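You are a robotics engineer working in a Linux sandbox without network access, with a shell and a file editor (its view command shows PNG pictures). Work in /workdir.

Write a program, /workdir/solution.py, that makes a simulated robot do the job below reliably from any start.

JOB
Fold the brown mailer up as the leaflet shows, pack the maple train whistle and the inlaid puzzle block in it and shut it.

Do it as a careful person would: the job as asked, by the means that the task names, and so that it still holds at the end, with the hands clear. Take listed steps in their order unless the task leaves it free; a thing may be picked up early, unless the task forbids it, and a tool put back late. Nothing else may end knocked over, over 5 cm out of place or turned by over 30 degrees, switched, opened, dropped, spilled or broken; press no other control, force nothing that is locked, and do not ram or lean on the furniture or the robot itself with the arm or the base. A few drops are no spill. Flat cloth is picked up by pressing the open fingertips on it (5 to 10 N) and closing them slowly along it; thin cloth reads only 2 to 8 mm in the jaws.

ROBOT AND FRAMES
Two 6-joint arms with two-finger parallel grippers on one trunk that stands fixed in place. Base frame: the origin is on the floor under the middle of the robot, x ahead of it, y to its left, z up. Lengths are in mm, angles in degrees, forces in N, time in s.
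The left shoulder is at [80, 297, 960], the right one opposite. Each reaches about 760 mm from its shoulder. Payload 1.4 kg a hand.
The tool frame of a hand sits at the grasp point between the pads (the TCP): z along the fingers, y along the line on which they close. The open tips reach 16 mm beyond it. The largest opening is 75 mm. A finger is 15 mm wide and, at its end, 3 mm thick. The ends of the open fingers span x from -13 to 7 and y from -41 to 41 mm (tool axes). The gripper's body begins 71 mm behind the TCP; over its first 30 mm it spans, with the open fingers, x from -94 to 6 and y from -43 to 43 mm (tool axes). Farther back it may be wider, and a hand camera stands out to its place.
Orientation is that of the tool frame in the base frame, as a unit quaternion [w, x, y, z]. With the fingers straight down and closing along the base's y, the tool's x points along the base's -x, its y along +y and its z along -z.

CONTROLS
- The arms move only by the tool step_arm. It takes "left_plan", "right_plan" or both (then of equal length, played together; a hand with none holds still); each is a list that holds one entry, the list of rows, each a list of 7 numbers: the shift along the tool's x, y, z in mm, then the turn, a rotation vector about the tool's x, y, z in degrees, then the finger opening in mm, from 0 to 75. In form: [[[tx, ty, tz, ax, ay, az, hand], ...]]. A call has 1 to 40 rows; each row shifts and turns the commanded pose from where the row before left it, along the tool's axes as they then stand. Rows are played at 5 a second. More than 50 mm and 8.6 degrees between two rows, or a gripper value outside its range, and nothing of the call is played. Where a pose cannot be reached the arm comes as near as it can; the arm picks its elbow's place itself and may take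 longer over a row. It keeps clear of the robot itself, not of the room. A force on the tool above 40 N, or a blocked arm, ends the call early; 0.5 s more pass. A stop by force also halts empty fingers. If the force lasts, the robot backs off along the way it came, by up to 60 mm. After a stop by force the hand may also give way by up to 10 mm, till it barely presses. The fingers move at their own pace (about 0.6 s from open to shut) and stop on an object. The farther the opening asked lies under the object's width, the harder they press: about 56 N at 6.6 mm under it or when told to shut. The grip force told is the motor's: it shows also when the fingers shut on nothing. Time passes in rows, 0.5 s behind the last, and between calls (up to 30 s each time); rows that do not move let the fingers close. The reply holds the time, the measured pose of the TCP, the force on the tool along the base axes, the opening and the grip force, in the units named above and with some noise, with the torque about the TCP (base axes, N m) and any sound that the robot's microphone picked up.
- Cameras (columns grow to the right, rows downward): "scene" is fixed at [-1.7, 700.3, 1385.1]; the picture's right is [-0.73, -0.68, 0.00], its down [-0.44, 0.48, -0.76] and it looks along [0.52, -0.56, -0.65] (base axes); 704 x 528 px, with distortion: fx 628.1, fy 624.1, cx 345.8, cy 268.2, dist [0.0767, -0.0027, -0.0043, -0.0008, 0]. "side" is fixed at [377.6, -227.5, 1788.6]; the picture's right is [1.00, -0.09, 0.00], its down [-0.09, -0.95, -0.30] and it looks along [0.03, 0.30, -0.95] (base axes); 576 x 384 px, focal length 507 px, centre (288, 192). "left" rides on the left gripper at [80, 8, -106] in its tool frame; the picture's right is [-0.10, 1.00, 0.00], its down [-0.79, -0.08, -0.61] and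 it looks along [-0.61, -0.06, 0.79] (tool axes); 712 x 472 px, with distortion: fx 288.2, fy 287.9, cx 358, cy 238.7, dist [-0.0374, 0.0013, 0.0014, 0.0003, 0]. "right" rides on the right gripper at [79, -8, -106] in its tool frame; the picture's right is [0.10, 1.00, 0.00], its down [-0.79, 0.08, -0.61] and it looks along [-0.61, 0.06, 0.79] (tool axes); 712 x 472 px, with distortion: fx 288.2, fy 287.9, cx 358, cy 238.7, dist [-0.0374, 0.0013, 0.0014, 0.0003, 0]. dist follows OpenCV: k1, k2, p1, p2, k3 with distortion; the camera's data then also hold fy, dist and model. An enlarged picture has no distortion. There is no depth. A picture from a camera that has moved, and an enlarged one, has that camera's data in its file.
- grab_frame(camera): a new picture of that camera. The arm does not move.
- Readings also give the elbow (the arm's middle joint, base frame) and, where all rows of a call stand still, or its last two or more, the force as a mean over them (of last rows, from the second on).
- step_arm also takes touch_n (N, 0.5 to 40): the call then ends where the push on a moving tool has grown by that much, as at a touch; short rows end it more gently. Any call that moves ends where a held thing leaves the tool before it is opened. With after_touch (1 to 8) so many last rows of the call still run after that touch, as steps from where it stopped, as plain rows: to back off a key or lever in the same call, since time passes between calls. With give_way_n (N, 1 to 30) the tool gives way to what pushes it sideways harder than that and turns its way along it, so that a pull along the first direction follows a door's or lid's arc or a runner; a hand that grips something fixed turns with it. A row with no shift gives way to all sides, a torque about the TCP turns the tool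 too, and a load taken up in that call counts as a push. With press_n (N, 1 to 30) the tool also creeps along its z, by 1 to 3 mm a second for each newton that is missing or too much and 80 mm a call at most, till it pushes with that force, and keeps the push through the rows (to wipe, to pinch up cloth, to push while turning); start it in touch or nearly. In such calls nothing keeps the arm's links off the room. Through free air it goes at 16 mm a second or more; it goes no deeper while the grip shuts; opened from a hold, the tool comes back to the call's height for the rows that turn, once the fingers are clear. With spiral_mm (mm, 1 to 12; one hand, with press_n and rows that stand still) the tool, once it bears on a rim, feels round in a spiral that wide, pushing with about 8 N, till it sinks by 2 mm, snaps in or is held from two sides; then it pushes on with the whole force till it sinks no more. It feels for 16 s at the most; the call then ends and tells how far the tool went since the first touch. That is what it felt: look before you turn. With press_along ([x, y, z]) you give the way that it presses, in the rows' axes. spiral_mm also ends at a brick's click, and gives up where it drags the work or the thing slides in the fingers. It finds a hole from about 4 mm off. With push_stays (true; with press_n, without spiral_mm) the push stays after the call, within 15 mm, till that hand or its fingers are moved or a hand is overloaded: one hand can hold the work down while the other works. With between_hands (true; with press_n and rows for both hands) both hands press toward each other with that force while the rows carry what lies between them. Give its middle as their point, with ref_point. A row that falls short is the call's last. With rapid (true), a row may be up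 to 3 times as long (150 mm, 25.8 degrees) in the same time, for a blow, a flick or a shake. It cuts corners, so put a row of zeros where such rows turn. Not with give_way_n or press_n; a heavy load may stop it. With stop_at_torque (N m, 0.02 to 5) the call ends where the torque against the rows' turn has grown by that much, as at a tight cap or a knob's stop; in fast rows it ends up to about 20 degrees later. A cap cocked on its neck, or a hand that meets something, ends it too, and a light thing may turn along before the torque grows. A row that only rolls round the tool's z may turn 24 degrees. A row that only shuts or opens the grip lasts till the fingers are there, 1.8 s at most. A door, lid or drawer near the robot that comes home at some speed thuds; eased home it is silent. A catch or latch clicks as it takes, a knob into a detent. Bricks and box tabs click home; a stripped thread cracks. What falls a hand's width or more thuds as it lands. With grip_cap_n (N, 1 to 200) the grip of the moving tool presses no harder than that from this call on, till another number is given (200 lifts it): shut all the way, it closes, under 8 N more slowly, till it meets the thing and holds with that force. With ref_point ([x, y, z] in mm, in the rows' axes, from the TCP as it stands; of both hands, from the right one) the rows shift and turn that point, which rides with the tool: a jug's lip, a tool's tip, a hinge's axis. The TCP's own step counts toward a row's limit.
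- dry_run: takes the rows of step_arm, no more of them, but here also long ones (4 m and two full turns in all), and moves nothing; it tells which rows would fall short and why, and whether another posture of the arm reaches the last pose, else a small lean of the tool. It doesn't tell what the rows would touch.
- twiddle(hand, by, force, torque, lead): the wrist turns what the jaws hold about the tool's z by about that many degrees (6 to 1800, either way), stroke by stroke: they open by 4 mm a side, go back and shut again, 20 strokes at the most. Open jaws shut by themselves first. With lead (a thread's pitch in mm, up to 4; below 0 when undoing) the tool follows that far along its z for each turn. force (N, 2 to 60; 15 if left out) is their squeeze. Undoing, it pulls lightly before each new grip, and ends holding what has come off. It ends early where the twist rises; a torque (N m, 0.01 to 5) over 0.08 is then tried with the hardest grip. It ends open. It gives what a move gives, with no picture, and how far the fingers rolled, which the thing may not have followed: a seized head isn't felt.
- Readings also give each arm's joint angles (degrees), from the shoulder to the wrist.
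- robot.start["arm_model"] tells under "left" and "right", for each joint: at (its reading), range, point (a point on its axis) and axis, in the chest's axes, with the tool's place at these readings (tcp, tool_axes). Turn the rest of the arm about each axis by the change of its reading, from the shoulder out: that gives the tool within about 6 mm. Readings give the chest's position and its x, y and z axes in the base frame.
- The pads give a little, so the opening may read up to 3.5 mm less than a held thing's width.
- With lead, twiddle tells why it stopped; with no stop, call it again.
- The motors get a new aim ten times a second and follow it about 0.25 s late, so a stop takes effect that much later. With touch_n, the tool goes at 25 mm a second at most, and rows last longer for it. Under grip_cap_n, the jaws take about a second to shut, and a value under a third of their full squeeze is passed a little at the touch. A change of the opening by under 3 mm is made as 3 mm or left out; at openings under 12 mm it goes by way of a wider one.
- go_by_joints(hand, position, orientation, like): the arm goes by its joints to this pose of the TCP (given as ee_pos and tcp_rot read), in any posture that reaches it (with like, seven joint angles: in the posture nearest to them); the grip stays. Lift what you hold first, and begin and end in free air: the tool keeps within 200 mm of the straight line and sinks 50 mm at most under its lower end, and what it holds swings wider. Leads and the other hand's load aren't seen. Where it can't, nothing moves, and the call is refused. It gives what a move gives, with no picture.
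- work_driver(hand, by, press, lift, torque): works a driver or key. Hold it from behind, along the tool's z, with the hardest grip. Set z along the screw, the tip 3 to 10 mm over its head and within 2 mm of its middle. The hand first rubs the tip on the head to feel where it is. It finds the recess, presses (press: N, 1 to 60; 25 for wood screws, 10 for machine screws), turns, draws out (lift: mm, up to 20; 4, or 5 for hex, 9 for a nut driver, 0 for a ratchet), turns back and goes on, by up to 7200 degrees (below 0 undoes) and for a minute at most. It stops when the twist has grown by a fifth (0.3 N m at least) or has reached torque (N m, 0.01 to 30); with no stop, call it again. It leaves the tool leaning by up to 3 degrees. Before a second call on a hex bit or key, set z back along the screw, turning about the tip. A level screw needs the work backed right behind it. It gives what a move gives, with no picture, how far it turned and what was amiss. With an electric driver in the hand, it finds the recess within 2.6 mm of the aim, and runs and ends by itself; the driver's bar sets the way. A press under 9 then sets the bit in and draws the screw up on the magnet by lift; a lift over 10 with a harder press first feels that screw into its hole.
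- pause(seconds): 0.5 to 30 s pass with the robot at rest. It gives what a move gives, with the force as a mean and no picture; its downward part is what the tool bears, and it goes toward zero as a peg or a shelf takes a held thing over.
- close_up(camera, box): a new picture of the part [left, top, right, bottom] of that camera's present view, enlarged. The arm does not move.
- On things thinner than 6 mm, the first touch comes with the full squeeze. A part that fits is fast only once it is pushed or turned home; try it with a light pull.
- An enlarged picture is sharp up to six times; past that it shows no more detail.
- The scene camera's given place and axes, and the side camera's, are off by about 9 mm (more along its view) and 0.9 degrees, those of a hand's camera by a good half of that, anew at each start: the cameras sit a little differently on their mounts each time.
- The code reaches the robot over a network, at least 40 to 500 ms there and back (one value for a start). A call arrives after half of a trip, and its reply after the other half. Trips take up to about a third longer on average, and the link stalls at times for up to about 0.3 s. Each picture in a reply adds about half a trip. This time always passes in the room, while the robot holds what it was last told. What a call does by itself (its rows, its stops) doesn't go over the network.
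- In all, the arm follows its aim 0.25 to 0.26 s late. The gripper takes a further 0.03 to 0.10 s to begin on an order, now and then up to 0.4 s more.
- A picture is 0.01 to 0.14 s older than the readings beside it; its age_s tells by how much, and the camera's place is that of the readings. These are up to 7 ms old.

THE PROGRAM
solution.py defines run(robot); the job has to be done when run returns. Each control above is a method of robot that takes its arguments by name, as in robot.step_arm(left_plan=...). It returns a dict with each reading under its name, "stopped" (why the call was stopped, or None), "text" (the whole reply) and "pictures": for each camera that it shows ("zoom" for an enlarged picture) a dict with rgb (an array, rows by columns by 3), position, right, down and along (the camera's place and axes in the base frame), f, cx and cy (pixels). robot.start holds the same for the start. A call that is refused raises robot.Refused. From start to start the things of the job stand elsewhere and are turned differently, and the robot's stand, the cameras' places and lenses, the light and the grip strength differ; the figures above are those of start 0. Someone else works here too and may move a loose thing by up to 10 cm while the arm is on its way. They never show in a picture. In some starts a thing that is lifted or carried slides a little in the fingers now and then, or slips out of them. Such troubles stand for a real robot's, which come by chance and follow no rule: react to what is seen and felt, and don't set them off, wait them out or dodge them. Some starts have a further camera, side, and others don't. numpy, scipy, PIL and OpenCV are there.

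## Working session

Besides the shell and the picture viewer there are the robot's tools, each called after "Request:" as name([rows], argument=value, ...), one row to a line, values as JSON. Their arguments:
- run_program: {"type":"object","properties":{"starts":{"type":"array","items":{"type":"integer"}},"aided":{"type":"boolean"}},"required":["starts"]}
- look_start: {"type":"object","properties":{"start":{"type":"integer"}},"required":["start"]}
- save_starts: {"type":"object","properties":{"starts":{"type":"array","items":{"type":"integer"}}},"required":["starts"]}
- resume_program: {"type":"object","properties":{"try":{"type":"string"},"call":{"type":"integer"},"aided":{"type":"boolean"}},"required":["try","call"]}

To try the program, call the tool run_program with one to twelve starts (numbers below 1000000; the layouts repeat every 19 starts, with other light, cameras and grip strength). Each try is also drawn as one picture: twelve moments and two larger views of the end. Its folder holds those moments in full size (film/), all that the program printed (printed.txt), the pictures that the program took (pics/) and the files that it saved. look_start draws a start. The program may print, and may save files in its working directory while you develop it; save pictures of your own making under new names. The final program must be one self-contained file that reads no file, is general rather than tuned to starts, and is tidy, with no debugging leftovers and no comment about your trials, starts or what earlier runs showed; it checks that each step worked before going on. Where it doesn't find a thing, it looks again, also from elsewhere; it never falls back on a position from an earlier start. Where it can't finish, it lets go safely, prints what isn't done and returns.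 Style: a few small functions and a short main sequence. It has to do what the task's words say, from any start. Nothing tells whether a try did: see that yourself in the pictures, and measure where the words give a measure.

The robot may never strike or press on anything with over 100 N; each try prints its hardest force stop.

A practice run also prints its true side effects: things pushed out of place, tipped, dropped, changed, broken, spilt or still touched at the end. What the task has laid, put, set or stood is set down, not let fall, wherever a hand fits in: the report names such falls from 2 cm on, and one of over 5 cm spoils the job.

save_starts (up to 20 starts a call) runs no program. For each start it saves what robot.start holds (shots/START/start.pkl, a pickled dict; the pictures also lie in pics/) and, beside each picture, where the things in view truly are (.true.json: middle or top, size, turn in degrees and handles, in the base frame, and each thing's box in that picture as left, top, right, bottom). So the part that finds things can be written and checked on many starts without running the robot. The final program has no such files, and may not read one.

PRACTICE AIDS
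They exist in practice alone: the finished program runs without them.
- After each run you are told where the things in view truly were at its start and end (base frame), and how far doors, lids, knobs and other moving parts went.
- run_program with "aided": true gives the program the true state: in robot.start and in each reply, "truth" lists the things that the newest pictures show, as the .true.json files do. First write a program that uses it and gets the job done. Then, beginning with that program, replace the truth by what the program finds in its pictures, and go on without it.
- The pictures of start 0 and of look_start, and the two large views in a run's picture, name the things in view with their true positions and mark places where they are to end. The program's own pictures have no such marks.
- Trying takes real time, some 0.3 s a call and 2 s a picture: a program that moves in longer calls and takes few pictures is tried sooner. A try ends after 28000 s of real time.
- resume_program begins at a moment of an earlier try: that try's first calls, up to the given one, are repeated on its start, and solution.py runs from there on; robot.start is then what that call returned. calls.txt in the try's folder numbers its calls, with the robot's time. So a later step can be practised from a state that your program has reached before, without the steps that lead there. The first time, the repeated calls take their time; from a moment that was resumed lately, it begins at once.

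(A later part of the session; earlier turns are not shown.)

```bash
cd /workdir; cat src/e_rig.py; cat src/m_main.py
```

```text
# ---------------------------------------------------------------- moving the arms

@dataclass
class Way:
    """A waypoint: the tool's true pose, the opening, and a force for the fingertips to exert there."""
    tool: np.ndarray
    opening: float
    push: tuple = (0, 0, 0)
    at: tuple = tuple(FINGERTIP)       # where the force acts, in the tool frame

    def shifted(self, shift):
        return replace(self, tool=pose(shift) @ self.tool, push=(0, 0, 0))

    def within(self, frame):
        """This waypoint, given in a frame, in the base frame."""
        return Way(frame @ self.tool, self.opening, frame[:3, :3] @ vec(*self.push))

    def toward(self, other, share):
        twist = to_twist(inverse(self.tool) @ other.tool)
        tool = self.tool @ from_twist(share * twist)
        tip = (1 - share) * apply(self.tool, FINGERTIP) + share * apply(other.tool, FINGERTIP)
        tool[:3, 3] += tip - apply(tool, FINGERTIP)
        return Way(tool, (1 - share) * self.opening + share * other.opening,
                   (1 - share) * vec(*self.push) + share * vec(*other.push), other.at)


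def steps_between(start, end, pace, turn_pace):
    twist = to_twist(inverse(start) @ end)
    return int(np.ceil(max(np.linalg.norm(twist[:3]) / pace, np.linalg.norm(twist[3:]) / turn_pace, 1e-3)))


class Arm:
    """One arm: its last readings, the waypoint it is bound for and the command that takes it there."""

    def __init__(self, side, belief, reply):
        self.side, self.name, self.belief = side, HAND[side], belief
        self.read(reply)
        self.opening = min(self.width, 75.0)
        self.trim = np.zeros(6)
        self.load = np.zeros((0, 4))             # balls that fill what it carries
        self.restart()

    def read(self, reply):
        w, x, y, z = reply[f"{self.name}_tcp_rot"]
        self.reading = pose(reply[f"{self.name}_ee_pos"], Rotation.from_quat([x, y, z, w]).as_matrix())
        self.joints = solve_joints(self.side, self.reading)
        self.width = reply[f"{self.name}_gripper_width"]
        self.force = vec(*reply.get(f"{self.name}_mean force", reply[f"{self.name}_contact_force"]))

    def restart(self, command=None):
        """Go on from where a motion has ended early; after a stop, the robot takes the readings for its command."""
        self.command, self.goal, self.push = self.joints if command is None else command, self.joints, (0, 0, 0)
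        self.heading, self.unsure = np.zeros(6), True

    def tool_at(self, joints):
        return true_pose(self.side, joints, self.belief[self.name])

    def joints_for(self, tool):
        return readings_for(self.side, tool, self.belief[self.name])

    def limits(self, margin=0):
        """The readings between which the joints are free; one whose reading is off meets a stop that much sooner."""
        offsets = self.belief[self.name][:6]
        return JOINT_LOW - np.minimum(offsets, 0) + margin, JOINT_HIGH - np.maximum(offsets, 0) - margin

    def nearest_to(self, tool, margin=0):
        return np.clip(self.joints_for(tool), *self.limits(margin))

    @property
    def tool(self):
        return self.tool_at(self.joints)

    @property
    def holds(self):
        return self.opening == 0 and self.width > 0.8

    @property
    def way(self):
        return Way(self.tool_at(self.goal), self.opening, self.push)

    def command_for(self, way):
        """Joint command for the next waypoint, ahead of it by the friction's lag and the springs' give."""
        joints = self.nearest_to(way.tool)
        self.heading = np.clip(self.heading + (joints - self.goal) / 0.25, -1, 1)
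        self.goal, self.push, self.opening = joints, way.push, way.opening * (way.opening > 12)
        give = np.degrees(joint_torques(self.side, joints, vec(*way.push), way.at) / 1000 / STIFFNESS)
        return np.clip(joints + give + FRICTION_LAG * self.heading + self.trim, JOINT_LOW, JOINT_HIGH)


class Rig:
    """The robot: both arms, the cameras and what has been learnt from them."""

    def __init__(self, robot):
        self.robot, self.belief = robot, Belief()
        self.clicks, self.seated = 0, set()              # the clicks heard, and the side walls pressed home
        self.arms = {side: Arm(side, self.belief, robot.start) for side in HAND}
        self.left, self.right = self.arms[LEFT], self.arms[RIGHT]
        self.tray, *self.items = make_things()
        self.near_end, self.far_end = 200.0, 600.0       # between these x the table is known to be free

    def call(self, control, **arguments):
        try:
            reply = getattr(self.robot, control)(**arguments)
        except self.robot.Refused as refusal:
            return {"stopped": "refused", "text": str(refusal)}
        self.clicks += reply["text"].count("click")
        if "left_ee_pos" in reply:
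            for arm in self.arms.values():
                arm.read(reply)
        return reply

    def picture(self, camera):
        """A new picture, in which what the arms and their loads hide is marked."""
        holder = {arm.name: arm for arm in self.arms.values()}.get(camera)
        picture = Picture(camera, self.call("grab_frame", camera=camera)["pictures"][camera], holder)
        self.belief.reset(camera, 0 * SHAKE, SHAKE)
        back = inverse(self.belief.camera(picture))
        for arm in self.arms.values():
            centres, radii = arm_balls(arm, arm.joints, arm.width)
            if arm is holder:
                centres, radii = apply(arm.tool, arm.load[:, :3]), arm.load[:, 3]
            picture.block(apply(back, centres), radii)
        return picture

    def learn(self, picture, reach=0, swing=0, step=4):
        """Fit the flat blank to a picture, and with it the camera's errors; tells whether the blank was made out."""
        guess = deepcopy(self.belief)
        guess.seek([picture], reach, swing, step)
        guess.refine([picture], self.belief, 8 + min(reach / 4, 20))
        found, seen = guess.support([picture])
        log(f"learn {picture.camera} {found:.0f}/{seen:.0f}")
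        if found > max(0.45 * seen, 30):
            self.belief.adopt(guess)
        return found > max(0.45 * seen, 30)

    def study(self, pictures):
        """Make out the mailer's place and creases, nearby or else farther off; tells whether that has succeeded."""
        self.belief.slacken((3, 3, 1), 2)
        guess, found, seen = self.belief.attempt(pictures, 20, 8, 4)
        if found < 0.45 * seen:
            wider = self.belief.attempt(pictures, 112, 32, 8)
            guess, found, seen = max((guess, found, seen), wider, key=lambda each: each[1])
        self.fit = found, seen
        if found > 0.33 * seen:
            self.belief.adopt(guess)
        return found > 0.33 * seen

    def glance(self, arm):
        """Correct the estimate from where a hand is, just before it touches the mailer."""
        picture = self.picture(arm.name)
        self.belief.loosen(arm.name, ARM_DRIFT)
        self.belief.slacken((0.5, 0.5, 0.2), 1)
        guess = deepcopy(self.belief)
        guess.refine([picture], self.belief, 8)
        found, seen = guess.support([picture])
        self.fit = found, seen
        if found < 0.3 * seen - 20:
            raise Astray
        if found > max(0.3 * seen, 15):
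            self.belief.adopt(guess)

    def crease(self, hinge, expected):
        """A crease's angle as both hands see it from where they are."""
        self.belief.expect({hinge: expected}, 25)
        return self.belief.attempt([self.picture(name) for name in HAND.values()], 20, 8, 4)[0][hinge]

    def spot(self, picture, thing, near, reach):
        return thing.locate(picture, self.belief.camera(picture), near, reach)

    def other(self, arm):
        return self.arms[-arm.side]

    def move(self, paths, pace=35, rest=1, again=2, **options):
        """Play the waypoints of one or both arms together, at so many mm a row; go on after a stop that has passed."""
        rows, legs, commands = {arm: [] for arm in paths}, [], {arm: [arm.command] for arm in paths}
        for leg in range(max(map(len, paths.values()))):
            spans = {arm: (arm.way, path[min(leg, len(path) - 1)]) for arm, path in paths.items()}
            count = max(steps_between(start.tool, end.tool, pace, min(7, pace / 2)) for start, end in spans.values())
            for step in range(1, count + 1):
                ways = {arm: start.toward(end, step / count) for arm, (start, end) in spans.items()}
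                self.add_rows(rows, commands, ways)
            legs += [leg] * (max(map(len, rows.values())) - len(legs))
        for arm in rows:
            rows[arm] += [[0.0] * 6 + [float(arm.opening)]] * rest
        for first in range(0, len(legs) + rest, 40):
            plans = {f"{arm.name}_plan": [rows[arm][first:first + 40]] for arm in rows}
            reply = self.call("step_arm", **plans, **options)
            if reply["stopped"] or "out of reach" in reply["text"]:
                found = re.search(r"row (\d+)", reply["text"])
                row = min(first + (int(found[1]) - 1 if found else 0), len(legs) - 1)
                for arm in rows:
                    arm.restart(None if reply["stopped"] else np.mean(commands[arm][row:row + 2], 0))
                if not (reply["stopped"] and again) or max(np.linalg.norm(arm.force) for arm in rows) > 20:
                    return False
                left = {arm: path[min(legs[row], len(path) - 1):] for arm, path in paths.items()}
                return self.move(left, min(pace, 15), rest, again - 1, **options)
        return True

    @staticmethod
    def add_rows(rows, commands, ways):
        spans = {arm: (arm.command, arm.command_for(way)) for arm, way in ways.items()}
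        count = max(steps_between(linkage(arm.side, start)[2], linkage(arm.side, end)[2], 45, 8)
                    for arm, (start, end) in spans.items())
        for arm, (start, end) in spans.items():
            commands[arm] += list(np.linspace(start, end, count + 1)[1:])
            tools = linkage(arm.side, np.array(commands[arm][-count - 1:]))[2]
            rows[arm] += [[*to_twist(inverse(before) @ after).tolist(), float(arm.opening)]
                          for before, after in zip(tools, tools[1:])]
            arm.command = end

    def settle(self, *arms, within=1.2):
        """Correct the commands till the fingertips read where they are bound; less strictly as the joints stick."""
        for allowed in within + 0.6 * np.arange(5):
            off = [arm for arm in arms
                   if np.linalg.norm(apply(arm.tool, FINGERTIP) - apply(arm.way.tool, FINGERTIP)) > allowed]
            if not off:
                return
            for arm in off:
                arm.trim = np.clip(arm.trim + 0.8 * (arm.goal - arm.joints), -3, 3)
            self.move({arm: [arm.way] for arm in off})
# ---------------------------------------------------------------- the job

STEPS = {"find the blank": get_bearings, "raise the back and front walls": raise_walls, "fold the ears in": fold_ears,
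         "roll the side walls over": fold_sides, "pack the whistle and the block": pack_items,
         "bend the lid's wings and tuck": bend_flaps, "shut the lid": shut_lid}


def clear_hands(rig):
    for arm in rig.arms.values():
        if arm.holds:
            release(rig, arm)
    for arm in rig.arms.values():
        with suppress(Unfinished):
            park(rig, arm)


def run(robot):
    rig, to_do = Rig(robot), list(STEPS)
    try:
        while to_do:
            STEPS[to_do[0]](rig)
            rig.mark(STEPS[to_do[0]].__name__)
            to_do.pop(0)
        print("The mailer is folded, packed and shut.")
    except Unfinished as failure:
        print(f"Stopped, because {failure}. Not done: {', '.join(to_do)}.")
    clear_hands(rig)
```

```bash
cd /workdir; cat src/f_moves.py
```

```text
# ---------------------------------------------------------------- getting about without knocking anything

PARKED = vec(-45, -15, 110, 70, 90, 0)
HOPELESS = 150                       # a plan that costs more than this cannot be carried out
LINK, LINK_MARGIN = 42, 10           # a link's radius, and what the robot itself keeps free round it
# Balls (x, y, z, radius) that fill a finger, measured from its pad, and the gripper's body.
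FINGER_BALLS = np.array([
    (6, 1, 14, 2), (-2, 1, 14, 2), (5, 2, 3, 3), (-12, 2, 3, 3), (4, 3, -10, 4), (-23, 3, -10, 4), (2, 6, -24, 6),
    (-35, 6, -24, 6), (-16, 6, -24, 6), (-1, 10, -40, 9), (-25, 10, -40, 9), (-50, 10, -40, 9), (-4, 14, -59, 12),
    (-30, 14, -59, 12), (-56, 14, -59, 12), (-82, 14, -60, 12)], float)
BODY_BALLS = np.array(
    [(x, y, -81, 13) for x in (-83, -57, -31, -5) for y in (-32, 0, 32)] + [(-44, 0, z, 33) for z in (-110, -145, -180)]
    + [(x, 0, -123, 12) for x in (5, 30, 55)] + [(87, 0, -118, 22)], float)


def touch(point, rotation, opening=0, finger=0, push=(0, 0, 0)):
    """The waypoint that has a fingertip (finger 1 or -1 along the tool's y) or the spot between them at a point."""
    tip = FINGERTIP + np.multiply.outer(finger * (opening / 2 + 1), Y)
    return Way(pose(np.asarray(point, float) - dot(rotation, tip[..., None, :]), rotation), opening, tuple(push))


def arm_balls(arm, joints, opening):
    """Centres and radii of balls that fill the fingers, the gripper's body and the arm's links."""
    finger = FINGER_BALLS + (0, opening / 2, 0, 0)
    gripper = np.vstack([finger, finger * (1, -1, 1, 1), BODY_BALLS, arm.load])
    points, axes, _ = linkage(arm.side, joints)
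    _, root, elbow, bend, wrist, _ = np.moveaxis(points, -2, 0)
    motor = wrist + 56 * arm.side * axes[..., 4, :]
    crank = elbow - 60 * between(np.cross(axes[..., 2, :], unit(bend - elbow)), unit(elbow - bend), ELBOW_BEND)
    links = [*np.linspace(root, elbow, 7)[2:], *np.linspace(crank, bend, 6),
             (bend + wrist) / 2, motor, motor + (bend - wrist) * 0.45]
    return (np.concatenate([apply(arm.tool_at(joints), gripper[:, :3]), np.stack(links, -2)], -2),
            np.r_[gripper[:, 3], [LINK] * len(links)])


def ease(arm, way):
    """How far inside their limits the joints are at a waypoint (degrees), or the gripper off the platform (mm)."""
    body = apply(way.tool, [(8, 0, 16), (100, 0, -120), (-44, 0, -190)] +
                 [(x, y, -80) for x in (-94, 6) for y in (-64, 64)])
    room = np.maximum(body[..., 0] - PLATFORM_FRONT, body[..., 2] - PLATFORM_TOP).min(-1)
    joints, (low, high) = arm.joints_for(way.tool), arm.limits()
    return np.minimum(np.minimum(joints - low, high - joints).min(-1), room)


class Room:
    """What one arm has to keep clear of: the mailer, the table and the tray, the leaflet, the other arm."""

    def __init__(self, rig, arm, place=None, angles=(), touching=()):
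        other = rig.other(arm)
        self.arm, self.far_end, self.tray, self.touching = arm, rig.far_end, rig.tray, touching
        self.other, radii = arm_balls(other, other.goal, max(other.opening, other.width))
        self.other_radii = radii + LINK_MARGIN * (radii == LINK)
        poses = panel_poses(rig.belief.place if place is None else place, {**rig.belief.angles, **dict(angles)})
        self.panels = {name: inverse(panel) for name, panel in poses.items() if name not in touching}

    def gaps(self, joints, opening):
        """For each of the arm's balls, how far it is from the nearest thing."""
        centres, radii = arm_balls(self.arm, joints, opening)
        x, height = centres[..., 0], centres[..., 2] - TABLE
        gaps = {"table": height, "leaflet": self.far_end + 0.3 * height - x,
                "platform": np.maximum(x - PLATFORM_FRONT, centres[..., 2] - PLATFORM_TOP),
                "tray": self.tray.distance(centres),
                "arm": (cdist(centres.reshape(-1, 3), self.other) - self.other_radii).min(1).reshape(x.shape)
                - LINK_MARGIN * (radii == LINK)}
        for name, back in self.panels.items():
            local = apply(back, centres)
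            gaps[name] = np.hypot(np.maximum(outside_by(name, local), 0), local[..., 2] - BOARD / 2) - BOARD / 2
        for name in {"table", "tray"} & set(self.touching):
            gaps[name] = gaps[name] + 99 * (radii < 5)
        self.last = {name: (gap - radii - np.minimum(radii, 12) * 0.6).min(-1) for name, gap in gaps.items()}
        return np.min(list(gaps.values()), 0) - radii, radii

    def gap(self, joints, opening):
        """The least room, with the space between the fingers taken as filled."""
        return np.minimum(self.gaps(joints, opening)[0], self.gaps(joints, 0)[0]).min(-1)

    def spare(self, way):
        """Room to spare at a waypoint beyond what is wise to keep, which is least at the fingertips."""
        gaps, radii = self.gaps(self.arm.nearest_to(way.tool), way.opening)
        return np.minimum((gaps - 0.6 * np.minimum(radii, 12)).min(-1), ease(self.arm, way) - 5)


@dataclass
class Stage:
    """A moment of a motion: a stack of waypoints that would do, given in the mailer's frame."""
    options: Way
    angles: dict                  # the creases that have changed by then
    touching: tuple = ()
    costs: np.ndarray = 0
    families: np.ndarray = 0      # from stage to stage, a plan keeps to one family
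    place: np.ndarray = None


@dataclass
class Plan:
    arm: Arm
    ways: list
    cost: float


def plan(rig, arm, stages, limit=np.inf):
    """Pick a waypoint from each stage, so that the hand has room to spare all along and turns little.

    The plan ends early at a stage that would take its cost over the limit."""
    origins, totals, before = [], 0, None
    for stage in stages:
        place = rig.belief.place if stage.place is None else stage.place
        spare = Room(rig, arm, place, stage.angles, stage.touching).spare(stage.options.within(place))
        rotations = stage.options.tool[:, :3, :3].reshape(-1, 9)
        arrivals = np.zeros((len(spare), 1))
        if before:
            arrivals = totals + 6 * (3 - rotations @ before[0].T) + 1e6 * np.not_equal.outer(stage.families, before[1])
        sums = arrivals.min(1) + np.exp(np.minimum(-spare / 3, 10)) + stage.costs
        if sums.min() > limit and before:
            break
        totals, before = sums, (rotations, stage.families)
        origins.append(arrivals.argmin(1))
    picks = [totals.argmin()]
    for origin in origins[:0:-1]:
        picks.insert(0, origin[picks[0]])
    ways = [replace(stage.options, tool=stage.options.tool[pick]) for stage, pick in zip(stages, picks)]
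    return Plan(arm, ways, totals.min())


def route(rig, arm, way, wanted=22):
    """Joint angles that lead to a waypoint by the shortest of some detours that keeps clear of everything."""
    room, opening = Room(rig, arm), max(arm.opening, way.opening)

    def stations(joints):
        tool = arm.tool_at(joints)
        away = unit((tool[:3, 3] - apply(rig.belief.place, (60, 0, 0))) * (1, 1, 0))
        home = unit((shoulder(arm.side) - tool[:3, 3]) * (1, 1, 0))
        shifts = [up * Z + aside for up in (50, 110, 190, 280)
                  for aside in (0, 70 * away, -60 * tool[:3, 2], -70 * X, 140 * home)]
        return [joints, *arm.nearest_to(pose(shifts + [20 * Z + 70 * home]) @ tool, 4)]

    nodes = stations(arm.goal) + stations(arm.nearest_to(way.tool))
    first, last = 0, len(nodes) // 2
    ends = [(apply(arm.tool_at(nodes[end]), FINGERTIP), room.gap(nodes[end], opening)) for end in (first, last)]

    @cache
    def lack(a, b):
        joints = nodes[a] + np.outer(eased(4 + int(abs(nodes[a] - nodes[b]).max() / 2))[:-1], nodes[b] - nodes[a])
        tips = apply(arm.tool_at(joints), FINGERTIP)
        needed = np.min([gap - 2 + 0.15 * np.linalg.norm(tips - end, axis=1) for end, gap in ends], 0)
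        return (np.minimum(needed, wanted) - room.gap(joints, opening)).max()

    def length(path):
        return sum(np.linalg.norm((nodes[a] - nodes[b]) * (3, 3, 2, 1.5, 1, 0.5)) for a, b in zip(path, path[1:]))

    paths = sorted(((first, a, b, last) for a in range(last) for b in range(last, len(nodes))), key=length)
    for allowed in (0, 6, 14, 30):
        for start, a, b, end in paths:
            if lack(start, a) <= allowed and lack(b, end) <= allowed and lack(a, b) <= allowed:
                return [nodes[a], nodes[b], nodes[end]]
    raise Unfinished(f"the {arm.name} hand finds no free way")


def travel(rig, arm, way):
    """Take a hand through free air to a waypoint, easing in and out of each leg."""
    ways, before, arm.trim = [], arm.goal, DROOP
    for joints in route(rig, arm, way):
        if abs(joints - before).max() > 0.01:
            tools = arm.tool_at(np.linspace(before, joints, 6))
            count = 4 + sum(steps_between(start, end, 7, 1.1) for start, end in zip(tools, tools[1:])) // 4
            ways += [Way(tool, way.opening) for tool in arm.tool_at(before + np.outer(eased(count), joints - before))]
        before = joints
    rig.move({arm: ways or [way]}, pace=45, rest=2)


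def park(rig, arm):
    if abs(arm.goal - PARKED).max() > 3:
        travel(rig, arm, Way(arm.tool_at(PARKED), arm.opening))
    if arm.unsure:                               # rows are relative; this makes the command known again
        tool = linkage(arm.side, PARKED)[2]
        rig.call("go_by_joints", hand=arm.name, position=tool[:3, 3].tolist(),
                 orientation=np.roll(Rotation.from_matrix(tool[:3, :3]).as_quat(), 1).tolist())
        arm.command, arm.unsure = PARKED, False
        log("resync", arm.name, arm.joints - PARKED)


# ---------------------------------------------------------------- looking

HAND_CAMERA, GAZE = vec(80, 0, -106), unit(vec(-0.35, 0, 1))


def viewpoint(target, distance, rotation):
    seen = HAND_CAMERA + np.multiply.outer(distance, GAZE)
    return Way(pose(target - dot(rotation, seen[..., None, :]), rotation), 75)


def lookout(rig, arm, target, heading, pitch, distance):
    """The waypoint that shows a point of the mailer's frame most nearly from where it is asked."""
    swerve, nod, roll, farther = grid(range(-40, 41, 10), range(-10, 21, 10), range(-60, 61, 30), (-40, 0, 40))
    ways = viewpoint(target, distance + farther, aim(heading + swerve, pitch + nod, roll))
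    costs = (swerve / 25) ** 2 + (nod / 15) ** 2 + (roll / 70) ** 2 + (farther / 50) ** 2
    return plan(rig, arm, [Stage(ways, {}, (), costs)]).ways[0].within(rig.belief.place)


def look_down(rig, arm, x, y, distance):
    """A picture of a spot of the table, from about straight above it."""
    bearing = np.degrees(np.arctan2(y - shoulder(arm.side)[1], x - shoulder(arm.side)[0]))
    target = apply(inverse(rig.belief.place), (x, y, TABLE))
    travel(rig, arm, lookout(rig, arm, target, bearing - rig.belief["place"][2], 78, distance))
    return rig.picture(arm.name)


def survey(rig):
    """Look at the mailer with each free hand from its own side, and from elsewhere if it is not made out."""
    free = [arm for arm in rig.arms.values() if not arm.holds]
    for arm in free:
        park(rig, arm)
    if not free:
        return
    for heading, pitch, distance in ((45, 66, 350), (10, 70, 420), (80, 66, 420)):
        pictures = []
        for arm in free:
            travel(rig, arm, lookout(rig, arm, vec(15, 15 * arm.side, 45), -heading * arm.side, pitch, distance))
            pictures.append(rig.picture(arm.name))
            park(rig, arm)
        if rig.study([*pictures, rig.picture("scene")]):
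            if rig.right in free:
                rig.spot(pictures[-1], rig.tray, rig.tray.pose[:3, 3], 100)
            return
    raise Unfinished("the mailer cannot be made out")


def find(rig, thing, *likely):
    """Look for a thing from above: first at some likely places, then all over the table."""
    for x, y, *_ in (*likely, *((x, y) for y in (-230, 0, 230, -400, 400) for x in (420, 290, 550))):
        arm = rig.right if y < 100 else rig.left
        park(rig, rig.other(arm))
        if rig.spot(look_down(rig, arm, x, y, 200 + thing.size[0]), thing, (x, y), 50 + thing.size[0]):
            return
    raise Unfinished(f"the {thing.name} is not to be seen")


def approach(rig, found):
    """Take a hand to the start of a plan and look from there; gives the plan's waypoints in the base frame."""
    if found.cost > HOPELESS:
        raise Astray
    arm = found.arm
    travel(rig, arm, found.ways[0].within(rig.belief.place))
    rig.glance(arm)
    ways = [way.within(rig.belief.place) for way in found.ways]
    rig.move({arm: ways[:1]})
    rig.settle(arm)
    return ways


def insist(rig, failure, done, step, *arguments, tries=4):
    """Repeat a step until the pictures show that it has worked."""
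    for _ in range(tries):
        if done():
            return
        log(f"--- {step.__name__}", *[getattr(each, "name", getattr(each, "__name__", each)) for each in arguments])
        with suppress(Astray):
            step(rig, *arguments)
        survey(rig)
    if not done():
        raise Unfinished(failure)


def find_blank(rig):
    """Find the flat blank, from more than one place if need be; gives the picture that showed it."""
    for arm, x, y in ((rig.left, 400, 170), (rig.right, 420, 0), (rig.left, 420, 350), (rig.right, 420, -250)):
        rig.belief.reset("place", (x, y, 0), (200, 200, 60))
        picture = look_down(rig, arm, x, y, 400)
        park(rig, arm)
        if rig.learn(picture, 220, 90, 10):
            rig.far_end = mailer_points(rig.belief.place, rig.belief.angles)[:, 0].max()
            return picture
    raise Unfinished("the mailer's blank is not to be seen")


def calibrate(rig, arm):
    """Learn an arm's errors from pictures of the flat blank in varied postures; tells whether enough showed it."""
    target, learnt = apply(rig.belief.place, (20, 50 * arm.side, 0)), 0
    bearing = np.degrees(np.arctan2(*(target - shoulder(arm.side))[1::-1]))
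    for swerve, pitch, roll, distance in ((0, 85, 0, 300), (-40, 70, -75, 240), (50, 60, -50, 230),
                                          (0, 60, 0, 220), (-50, 60, 50, 230), (40, 70, 75, 240)):
        ways = [viewpoint(target, distance + farther, aim(bearing + swerve * share, pitch, roll))
                for share in (1, 0.6, 0.3, 0) for farther in (0, 40, 80)]
        ways = [way for way in ways if ease(arm, way) > 8]
        if ways:
            travel(rig, arm, ways[0])
            learnt += rig.learn(rig.picture(arm.name), 64 if learnt < 2 else 24, 8)
    park(rig, arm)
    return learnt > 2


def get_bearings(rig):
    """Find the blank and learn the errors of arms and cameras from it; start again if it has been moved meanwhile."""
    for arm in rig.arms.values():
        park(rig, arm)
    for _ in range(4):
        rig.belief.adopt(Belief())
        overview = find_blank(rig)
        if calibrate(rig, rig.right) and calibrate(rig, rig.left) and rig.learn(overview):
            break
    else:
        raise Unfinished("the pictures of the blank do not agree")
    rig.learn(rig.picture("scene"), 48, 4)
    xs = mailer_points(rig.belief.place, rig.belief.angles)[:, 0]
    rig.near_end, rig.far_end, rig.belief.free = xs.min(), xs.max() + 5, HINGES
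    find(rig, rig.tray)
    park(rig, rig.right)


# ---------------------------------------------------------------- pinching panels

def grasps_at(x, y, fingers, flip):
    """Poses in the flat blank's frame with the board between the pads."""
    x, y, z = np.broadcast_arrays(x, y, np.full(len(flip), BOARD / 2))
    return pose(np.column_stack([x, y, z]), axes_from(fingers, flip[:, None] * np.cross(Z, fingers)))


def grip_stages(rig, name, grasps, goals, costs=0, also=(), back=60):
    """Stages that pinch a panel in one of some ways and take it through some sets of crease angles."""
    angles, families, touching = rig.belief.angles, np.arange(len(grasps)), (name, *also)
    around = panel_pose(name, angles) @ grasps
    held = [Stage(Way(panel_pose(name, {**angles, **goal}) @ grasps, 0), goal, touching, 0, families) for goal in goals]
    return [Stage(Way(around @ pose(-back * Z), 32), {}, touching, 0, families),
            Stage(Way(around, 32), {}, touching, costs, families), *held]


def pinch(rig, found):
    """Bring the open fingers round a panel's edge and shut them on it; gives the plan's further waypoints."""
    arm, (ready, around, held, *rest) = found.arm, approach(rig, found)
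    rig.move({arm: [around]}, pace=8, rest=2)
    rig.move({arm: [around.toward(held, share) for share in (0.25, 0.5, 0.75, 1)]}, pace=8, rest=3, grip_cap_n=200)
    rig.st("shut", arm)
    rig.belief.expect()
    if not arm.holds:
        rig.move({arm: [around, ready]}, pace=15)
        raise Astray
    return [held, *rest]


def let_go(rig, arm, way=None, back=60):
    """Open the fingers, on the way to a waypoint, and draw them back."""
    way = replace(way or arm.way, opening=min(arm.width + 30, 75), push=(0, 0, 0))
    rig.move({arm: [replace(arm.way, opening=min(arm.width + 18, 75), push=(0, 0, 0)), way]}, pace=15)
    ways = [way.shifted(up * Z - (back - less) * way.tool[:3, 2]) for up, less in ((0, 0), (20, 0), (20, 20), (40, 40))]
    rig.move({arm: [max(ways, key=lambda each: min(ease(arm, each), 4))]}, pace=15)
    rig.st("away", arm)


def bend_plan(rig, arm, name, farthest):
    slant, flip = grid(range(10, 81, 10), (1, -1))
    outward, along = (X, arm.side * Y) if name == "tuck" else (arm.side * Y, X)
    spot = vec(268, arm.side * 66) if name == "tuck" else vec(198, arm.side * 123)
    grasps = grasps_at(*spot, -between(outward, along, slant), flip)
    goals = [{name: fold} for fold in np.linspace(rig.belief[name], farthest, 7)]
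    return plan(rig, arm, grip_stages(rig, name, grasps, goals), limit=30)


def bend(rig, arm, name, farthest):
    """Pinch a flap of the lid, bend it as far as the arm gets and give the crease time to set."""
    found = bend_plan(rig, arm, name, farthest)
    if len(found.ways) < 6:
        raise Astray
    ways = pinch(rig, found)
    rig.move({arm: ways[1:]}, pace=12)
    rig.st("bend", arm, rig.other(arm))
    rig.call("pause", seconds=25)
    rig.move({arm: ways[-2:-4:-1]}, pace=12)
    let_go(rig, arm)
    rig.belief.expect({name: springs_back_to(farthest) + 7})


def clamp_plan(rig, arm, places=(), limit=np.inf):
    """Pinch the lid itself, across its unfolded wing; at each of some places the hand has to get off it again."""
    slant, flip, along = grid(range(0, 56, 5), (1, -1), (170, 185, 200))
    grasps = grasps_at(along, arm.side * 80, -between(arm.side * Y, X, slant), flip)
    ready, around, held = grip_stages(rig, "lid", grasps, [{}], ((slant - 30) / 40) ** 2, (f"{arm.name} wing",), 85)
    later = [replace(stage, place=place) for place in places for stage in (held, ready)]
    found = plan(rig, arm, [ready, around, held, *later], limit)
    return replace(found, ways=found.ways[:2] + found.ways[2:3] * ((len(found.ways) - 1) // 2))
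```

```bash
cd /workdir; cat src/i_pack.py; cat dev/harness.py
```

```text
# ---------------------------------------------------------------- packing

def pack_plan(rig, arm, item):
    """Take an item across its width and lay it along a wall of the mailer, leaning away from that wall."""
    lying, width = inverse(rig.belief.place) @ item.pose, item.size[1]

    def stage(centre, heading, leans, favoured, up, opening, touching):
        pitch, flip, lean, tip = grid(range(60, 121, 10), (0, 180), leans, (-10, -5, 0, 5, 10))
        grasps = touch((0, 0, 2.5 - item.size[2] / 2), aim(0, pitch)).tool @ pose(3 * X)
        rise = up + width / 2 * abs(cos_sin(lean)[1]) + (opening < width + 10) * item.size[0] / 2 * abs(cos_sin(tip)[1])
        rotation = turn(Z, heading) @ turn(X, lean) @ turn(Y, tip) @ turn(Z, flip)
        tools = pose(centre + np.outer(rise, Z), rotation) @ grasps
        costs = ((lean - favoured) / 6) ** 2 + ((pitch - 90) / 30) ** 2 + (tip / 7) ** 2
        costs += 1e3 * (opening > width + 10) * abs(tip)
        costs += np.exp(np.minimum(-ease(arm, Way(pose(60 * (up == 0) * Z) @ rig.belief.place @ tools, opening)), 10))
        return Stage(Way(tools, opening, (0, 0, -1.5 * (up == 0))), {}, touching, costs, pitch)

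    heading, away = to_twist(lying)[5], -np.sign(item.spot)
    taking = [stage(lying[:3, 3], heading, range(-15, 16, 3), 0, up, width + 22, ("tray", "table")) for up in (55, 0)]
    bed = vec(item.spot, arm.side * (60 - item.size[0] / 2), BOARD + item.size[2] / 2)
    laying = [stage(bed, 90, away * np.arange(2, 26, 2), away * 11, up, width + 5, ("table", "floor"))
              for up in (80, 0)]
    return plan(rig, arm, taking + laying)


def pick_up(rig, arm, item, above, around):
    """Grip an item as it is seen to lie from just above it, and lift it; gives the waypoint at which it was taken."""
    lying = item.pose
    travel(rig, arm, above)
    rig.settle(arm)
    if not rig.spot(rig.picture(arm.name), item, lying[:3, 3], 30):
        raise Astray
    change = to_twist(inverse(lying) @ item.pose)
    change[5] = wrapped(change[5], 180)
    log("item", change, item.score)
    if np.linalg.norm(change) > 30:
        raise Astray
    around = around.within(lying @ from_twist(change) @ inverse(lying))
    rig.move({arm: [around.shifted(28 * Z)]}, pace=10)
    rig.settle(arm)
    rig.move({arm: [around]}, pace=6, rest=2)
    rig.st("around", arm)
    if apply(arm.tool, FINGERTIP)[2] < apply(around.tool, FINGERTIP)[2] + 9:
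        rig.move({arm: [replace(around, opening=0)]}, rest=5, grip_cap_n=200)
    rig.st("grip", arm)
    if abs(arm.width - item.size[1] + 1) > 4:
        rig.move({arm: [around, around.shifted(55 * Z)]}, pace=10)
        raise Astray
    rig.move({arm: [replace(around.shifted(30 * Z), opening=0)]}, pace=10)
    spots = np.column_stack(grid(np.linspace(-0.5, 0.5, 6), (-0.5, 0.5), [0])) * (item.size - 16)
    arm.load = np.column_stack([apply(inverse(around.tool) @ item.pose, spots), np.full(len(spots), 17)])
    return around


def set_down(rig, arm, laid):
    """Lower the held item till it rests, and draw the opened fingers off it."""
    above = replace(laid.shifted(55 * Z), opening=0)
    if np.linalg.norm(above.tool[:3, 3] - arm.tool[:3, 3]) > 70:
        travel(rig, arm, above)
    arm.load = arm.load[:0]
    if not arm.holds:
        let_go(rig, arm, back=0)
        raise Astray
    rig.move({arm: [above, replace(laid.shifted(10 * Z), opening=0), replace(laid, opening=0)]}, pace=8, rest=3)
    rig.st("laid", arm)
    rig.move({arm: [replace(laid, push=(0, 0, 0))]}, rest=4)
    rig.move({arm: [laid.shifted(-25 * laid.tool[:3, 2]), laid.shifted(80 * Z)]}, pace=8)


def pack(rig, item):
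    """Put an item into the mailer; if the mailer turns out to have moved, put the item back."""
    bed = apply(rig.belief.place, item.spot * X)
    find(rig, item, *[each.pose[:3, 3] for each in (item, rig.tray) if each.pose is not None], bed)
    if is_packed(rig, item):
        return
    found = min((pack_plan(rig, arm, item) for arm in rig.arms.values()), key=lambda each: each.cost)
    if found.cost > HOPELESS:
        raise Unfinished(f"the {item.name} is out of reach")
    arm, (above, around, over, laid) = found.arm, found.ways
    park(rig, rig.other(arm))
    taken = pick_up(rig, arm, item, above.within(rig.belief.place), around.within(rig.belief.place))
    try:
        approach(rig, replace(found, ways=[replace(over, opening=0)]))
    except Unfinished:
        set_down(rig, arm, taken)
        raise
    set_down(rig, arm, laid.within(rig.belief.place))
    rig.spot(rig.picture(arm.name), item, bed, 50)
    rig.belief.expect()


def is_packed(rig, item):
    return item.pose is not None and (abs(apply(inverse(rig.belief.place), item.pose[:3, 3])[:2]) < (48, 70)).all()


def pack_items(rig):
    move_to(rig, *PACKING_PLACE)
    for item in rig.items:
        insist(rig, f"the {item.name} is not in the mailer", lambda: is_packed(rig, item), pack, item)
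"""dev harness round the core: logging, truth, marks for resume"""
import traceback,sys,os,re,pickle,copy,builtins,glob,time
sys.path.insert(0,'/workdir/dev')
import core
from core import *
import model, geo
np.set_printoptions(precision=1,suppress=True,linewidth=190)
def log(*a):
    with open('log.txt','a') as f: builtins.print(*a,file=f)
core.log=log
if not hasattr(core,'plain_approach'): core.plain_approach=core.approach
def approach(rig,found):
    log('plan',*[fr.name for fr in traceback.extract_stack()[-3:-1]],found.arm.name,len(found.ways),f'cost {found.cost:.1f}')
    return core.plain_approach(rig,found)
core.approach=approach
def joint_margin(joints): return np.minimum(joints - JOINT_LOW, JOINT_HIGH - joints).min(-1)
def say(*a): log(*a); builtins.print(*a)
TRUE={'front wall':'front','back wall':'back','lid':'lid','tuck flap':'tuck'}
SHORT={'front':'F','back':'B','lid':'lid','tuck':'tuck'}
for s,k in (('left','L'),('right','R')):
    for a,b_,c in (('outer wall','outer','O'),('wall top','rim','T'),('inner wall','inner','I'),('front ear','front ear','f'),('back ear','back ear','b'),('lid wing','wing','W')):
        TRUE[f'{s} {a}']=f'{s} {b_}'; SHORT[f'{s} {b_}']=k+c
def tied(a):
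    a={k:a.get(k,0.) for k in FOLDED_BY}
    for s in HAND.values(): a[s+' inner']=(a[s+' inner']+a.pop(s+' rim'))/2
    return a
class Dev(Rig):
    watch=0; touching=(); gauge=np.zeros(3); fit=(0,0)
    def __init__(s,robot):
        super().__init__(robot); s.n=0; s.truth={}; s.marks={}; s.note(robot.start); s.t=0; s.keep=[]
    def note(s,r):
        for t in r.get('truth',[]) or []: s.truth[t['name'].replace('brown mailer ','')]=t
    def call(s,control,**k):
        s.n+=1
        if s.robot is None:
            grips=any(fr.name in('pinch','flatten','pack') for fr in traceback.extract_stack()) and not any(fr.name=='travel' for fr in traceback.extract_stack())
            for a in s.arms.values():
                a.joints=a.goal; a.reading=linkage(a.side,a.goal)[2]
                if a.opening or f'{a.name}_plan' in k and (a.width>2 or grips): a.width=a.opening or 2*grips
            if sys._getframe(3).f_code.co_name in('fold_side','latch'):
                a=sys._getframe(3).f_locals['arm']; a.width=a.opening or 8
            fr=sys._getframe()
            while fr and fr.f_code.co_name not in('pack',): fr=fr.f_back
            if fr and 'arm' in fr.f_locals and fr.f_locals['arm'].opening==0: fr.f_locals['arm'].width=fr.f_locals['item'].size[1]-1
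            if any(fr.name in('latch',) for fr in traceback.extract_stack()): s.clicks+=.2
            return {'stopped':None,'text':''}
        r=super().call(control,**k)
        if r.get('stopped')=='refused': log('REFUSED',s.n,r['text']); s.n-=1; return r
        s.note(r); s.t=r.get('time',s.t)
        for a in s.arms.values(): a.squeeze=r.get(f'{a.name}_finger_force',0)
        with open('trace.txt','a') as f:
            for a in s.arms.values():
                if f'{a.name}_plan' in k:
                    q=np.delete(r[f'{a.name}_joint angles'],2)
                    builtins.print(s.n,[fr.name for fr in traceback.extract_stack()][-5:-3],a.name[0],'goal',a.goal,'cmd',a.command-a.goal,'got',a.joints-a.goal,'real',q-a.joints,'F',a.force.round(),'T',r[f'{a.name}_wrist_torque'],f'w{a.width:.0f}',file=f)
        if control not in('grab_frame','close_up'):
            for l in r['text'].split('\n'):
                if l.strip() and not re.match(r'(time|stops so far|left_|right_|chest|(left|right) joints allow)',l): log('   >>',s.n,l[:260])
        return r
    def picture(s,camera):
        if s.robot is None: return
        p=super().picture(camera)
        os.makedirs('obs',exist_ok=True)
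        data={k:v for k,v in p.data.items() if k!='rgb'}
        pickle.dump(dict(n=s.n,camera=camera,why=sys._getframe(1).f_code.co_name,data=data,reading={a.side:a.reading for a in s.arms.values()},width={a.side:a.width for a in s.arms.values()},load={a.side:a.load for a in s.arms.values()},belief=copy.deepcopy(s.belief),truth=copy.deepcopy(s.truth)),open(f'obs/{s.n:03d}.pkl','wb'))
        return p
    def move(s,paths,*a,**k):
        worst=(99,); cur={arm:arm.way for arm in s.arms.values()}; low=(99,)
        for leg in range(max(map(len,paths.values()))):
            nxt={arm:(paths[arm][min(leg,len(paths[arm])-1)] if arm in paths else cur[arm]) for arm in cur}
            for arm in paths:
                q=arm.joints_for(nxt[arm].tool); low=min(low,(round(joint_margin(q)),leg,arm.name,q.round().tolist()))
            if np.linalg.norm(nxt[s.left].tool[:3,3]-nxt[s.right].tool[:3,3])<330 and (leg%2==0 or leg==max(map(len,paths.values()))-1):
                worst=min(worst,(round(model.arm_gap(nxt[s.left].tool,nxt[s.left].opening,nxt[s.right].tool,nxt[s.right].opening)),leg))
            cur=nxt
        for arm in paths:
            g=min(model.body_gap(arm.name,w.tool) for w in paths[arm][::2]+paths[arm][-1:])
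            if g<5: log('!! platform',s.n+1,arm.name,round(g))
        for arm in paths:
            if s.watch:
                g=s.gaps(arm,paths[arm][-1],s.watch); g={k:v for k,v in g.items() if k not in s.touching}
                if g: log('!! near',s.n+1,arm.name,g)
        if worst[0]<8: log('!! hands gap',s.n+1,worst)
        if low[0]<0: log('!! reach',s.n+1,low)
        return super().move(paths,*a,**k)
    def settle(s,*arms,**k):
        super().settle(*arms,**k)
        if s.robot is not None:
            for a in arms:
                with open('trim.txt','a') as f: builtins.print(a.side,*a.goal.round(2),*(a.command-a.joints).round(2),*a.heading.round(2),file=f)
    def true_angles(s): return {TRUE[k]:t['now'] for k,t in s.truth.items() if k in TRUE}
    def true_place(s):
        m=s.truth['brown mailer']; return vec(*m['centre'][:2],wrapped(m['yaw']+90,180))
    def state(s):
        if 'brown mailer' not in s.truth: return ''
        a=s.true_angles(); m=s.truth['brown mailer']
        box=[k for k in FOLDED_BY if k not in('lid','tuck') and 'wing' not in k]
        if all(abs(a.get(k,0)-90)<5 for k in('front','back')): a['front']=a['back']=90.01
        if all(abs(a.get(k,0)-90)<5 for k in box): a={k:v for k,v in a.items() if k not in box}
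        for side in HAND.values():
            mine=[k for k in box if k.startswith(side)]
            if all(abs(a.get(k,0)-90)<5 for k in mine): a={k:v for k,v in a.items() if k not in mine}
        return ' '.join(f'{SHORT[k]}={a[k]:.0f}' for k in FOLDED_BY if abs(a.get(k,0))>2.5 and a[k]!=90.01)+f" | {s.true_place()} z{m['centre'][2]:.0f} t{m.get('tilt')}"
    def tip(s,arm,finger=0): return apply(inverse(s.belief.place)@arm.tool,FINGERTIP+finger*(arm.width/2+1)*Y)
    def st(s,tag,*arms,finger=0):
        log(f'[{s.n}] {tag}',*[f'{a.name[0]}{s.tip(a,finger)} F{(s.belief.place[:3,:3].T@a.force).round().astype(int)} w{a.width:.0f}/{getattr(a,"squeeze",0):.0f}' for a in arms],s.state())
    def mark(s,name):
        if name=='get_bearings' and s.truth: s.set_gauge()
        s.marks[name]=pickle.dumps({k:v for k,v in s.__dict__.items() if k not in('robot','marks')})
        pickle.dump(s.marks,open('marks.pkl','wb')); log('MARK',name,s.n,f't={s.t:.0f}',s.state(),time.strftime('%H:%M'))
    def believed(s):
        a=s.belief.angles; return ' '.join(f'{SHORT[k]}={a[k]:.0f}' for k in s.belief.free if abs(a[k])>3.5)+f" | {s.belief['place'].round()}"
    def wrong(s,lim=6):
        if 'brown mailer' not in s.truth: return ''
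        a=tied(s.true_angles()); e=s.belief['place']-s.true_place()-s.gauge
        return (f'!! off {e} ' if abs(e).max()>4 else '')+' '.join(f"?{SHORT[k]}={s.belief[k]:.0f}/{a[k]:.0f}" for k in HINGES if abs(s.belief[k]-a[k])>lim)
    def sync_items(s):
        for it,n in zip(s.items,('maple train whistle','inlaid puzzle block')):
            t=s.truth.get(n)
            if t: it.pose=pose(vec(*t['centre']),turn(Z,t['yaw']))
    def study(s,pictures):
        if s.robot is None:
            for k in HINGES: s.belief.reset(k,s.belief[k],.05)
            return True
        ok=super().study(pictures); log(f'[{s.n}] t={s.t:.0f}','seen' if ok else '!! UNSEEN',f'{s.fit[0]/max(s.fit[1],1):.2f}',s.believed(),s.wrong()); return ok
    def learn(s,*a):
        return s.robot is None or super().learn(*a)
    def glance(s,arm):
        if s.robot is None: return
        before=s.tip(arm)
        try: super().glance(arm)
        except Astray: log(f'[{s.n}] !! ASTRAY glance',s.fit[0].round(),s.fit[1].round(),s.wrong()); raise
        log(f'[{s.n}] glance {s.fit[0]:.0f}/{s.fit[1]:.0f}',s.tip(arm)-before,s.wrong())
    def crease(s,hinge,expected):
        a=expected if s.robot is None else super().crease(hinge,expected); log(f'[{s.n}] crease',hinge,round(a)); return a
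    def spot(s,picture,thing,near,reach):
        if s.robot is None:
            thing.score=1
            if sys._getframe(1).f_code.co_name=='pack': thing.pose=pose(near)
            return True
        before=thing.pose; ok=super().spot(picture,thing,near,reach)
        if thing is not s.tray or before is None or np.linalg.norm(before[:2,3]-thing.pose[:2,3])>15:
            log(f'[{s.n}] spot',thing.name,f'{thing.score:.2f}',*((thing.pose[:2,3],round(to_twist(thing.pose)[5])) if ok else ('!! not seen',)))
        return ok
    def set_gauge(s): s.gauge=s.belief['place']-s.true_place(); log('gauge',s.gauge)
    def gaps(s,arm,way=None,lim=8):
        M=arm.tool if way is None else way.tool
        return model.box_gaps(M,arm.width if way is None else way.opening,{SHORT[k]:v for k,v in s.belief.angles.items()},s.belief.place,arm.name,lim)
def resume(robot,run,name):
    marks=pickle.load(open(glob.glob(f'/workdir/runs/{run}*')[0]+'/marks.pkl','rb'))
    s=Dev.__new__(Dev); s.__dict__.update(pickle.loads(marks[name])); s.robot=robot; s.marks={name:marks[name]}; s.far_end=getattr(s,'far_end',710); s.seated=getattr(s,'seated',set())
    for a in s.arms.values() if robot else ():
        before=a.reading; a.read(robot.start) if 'left_ee_pos' in robot.start else None
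        if abs(before-a.reading).max()>1: say('RESUME MISMATCH',a.name,before[:3,3],a.reading[:3,3])
    return s
def steps(rig,first='get_bearings',last='shut_lid'):
    names=[f.__name__ for f in STEPS.values()]
    for n in names[names.index(first):names.index(last)+1]: getattr(core,n)(rig); rig.mark(n)
def guarded(rig,*steps):
    try:
        for step in steps: step(rig)
        say('DONE',rig.state() or rig.believed())
    except Unfinished as e: say('UNFINISHED',e,rig.state() or rig.believed()); clear_hands(rig)
```

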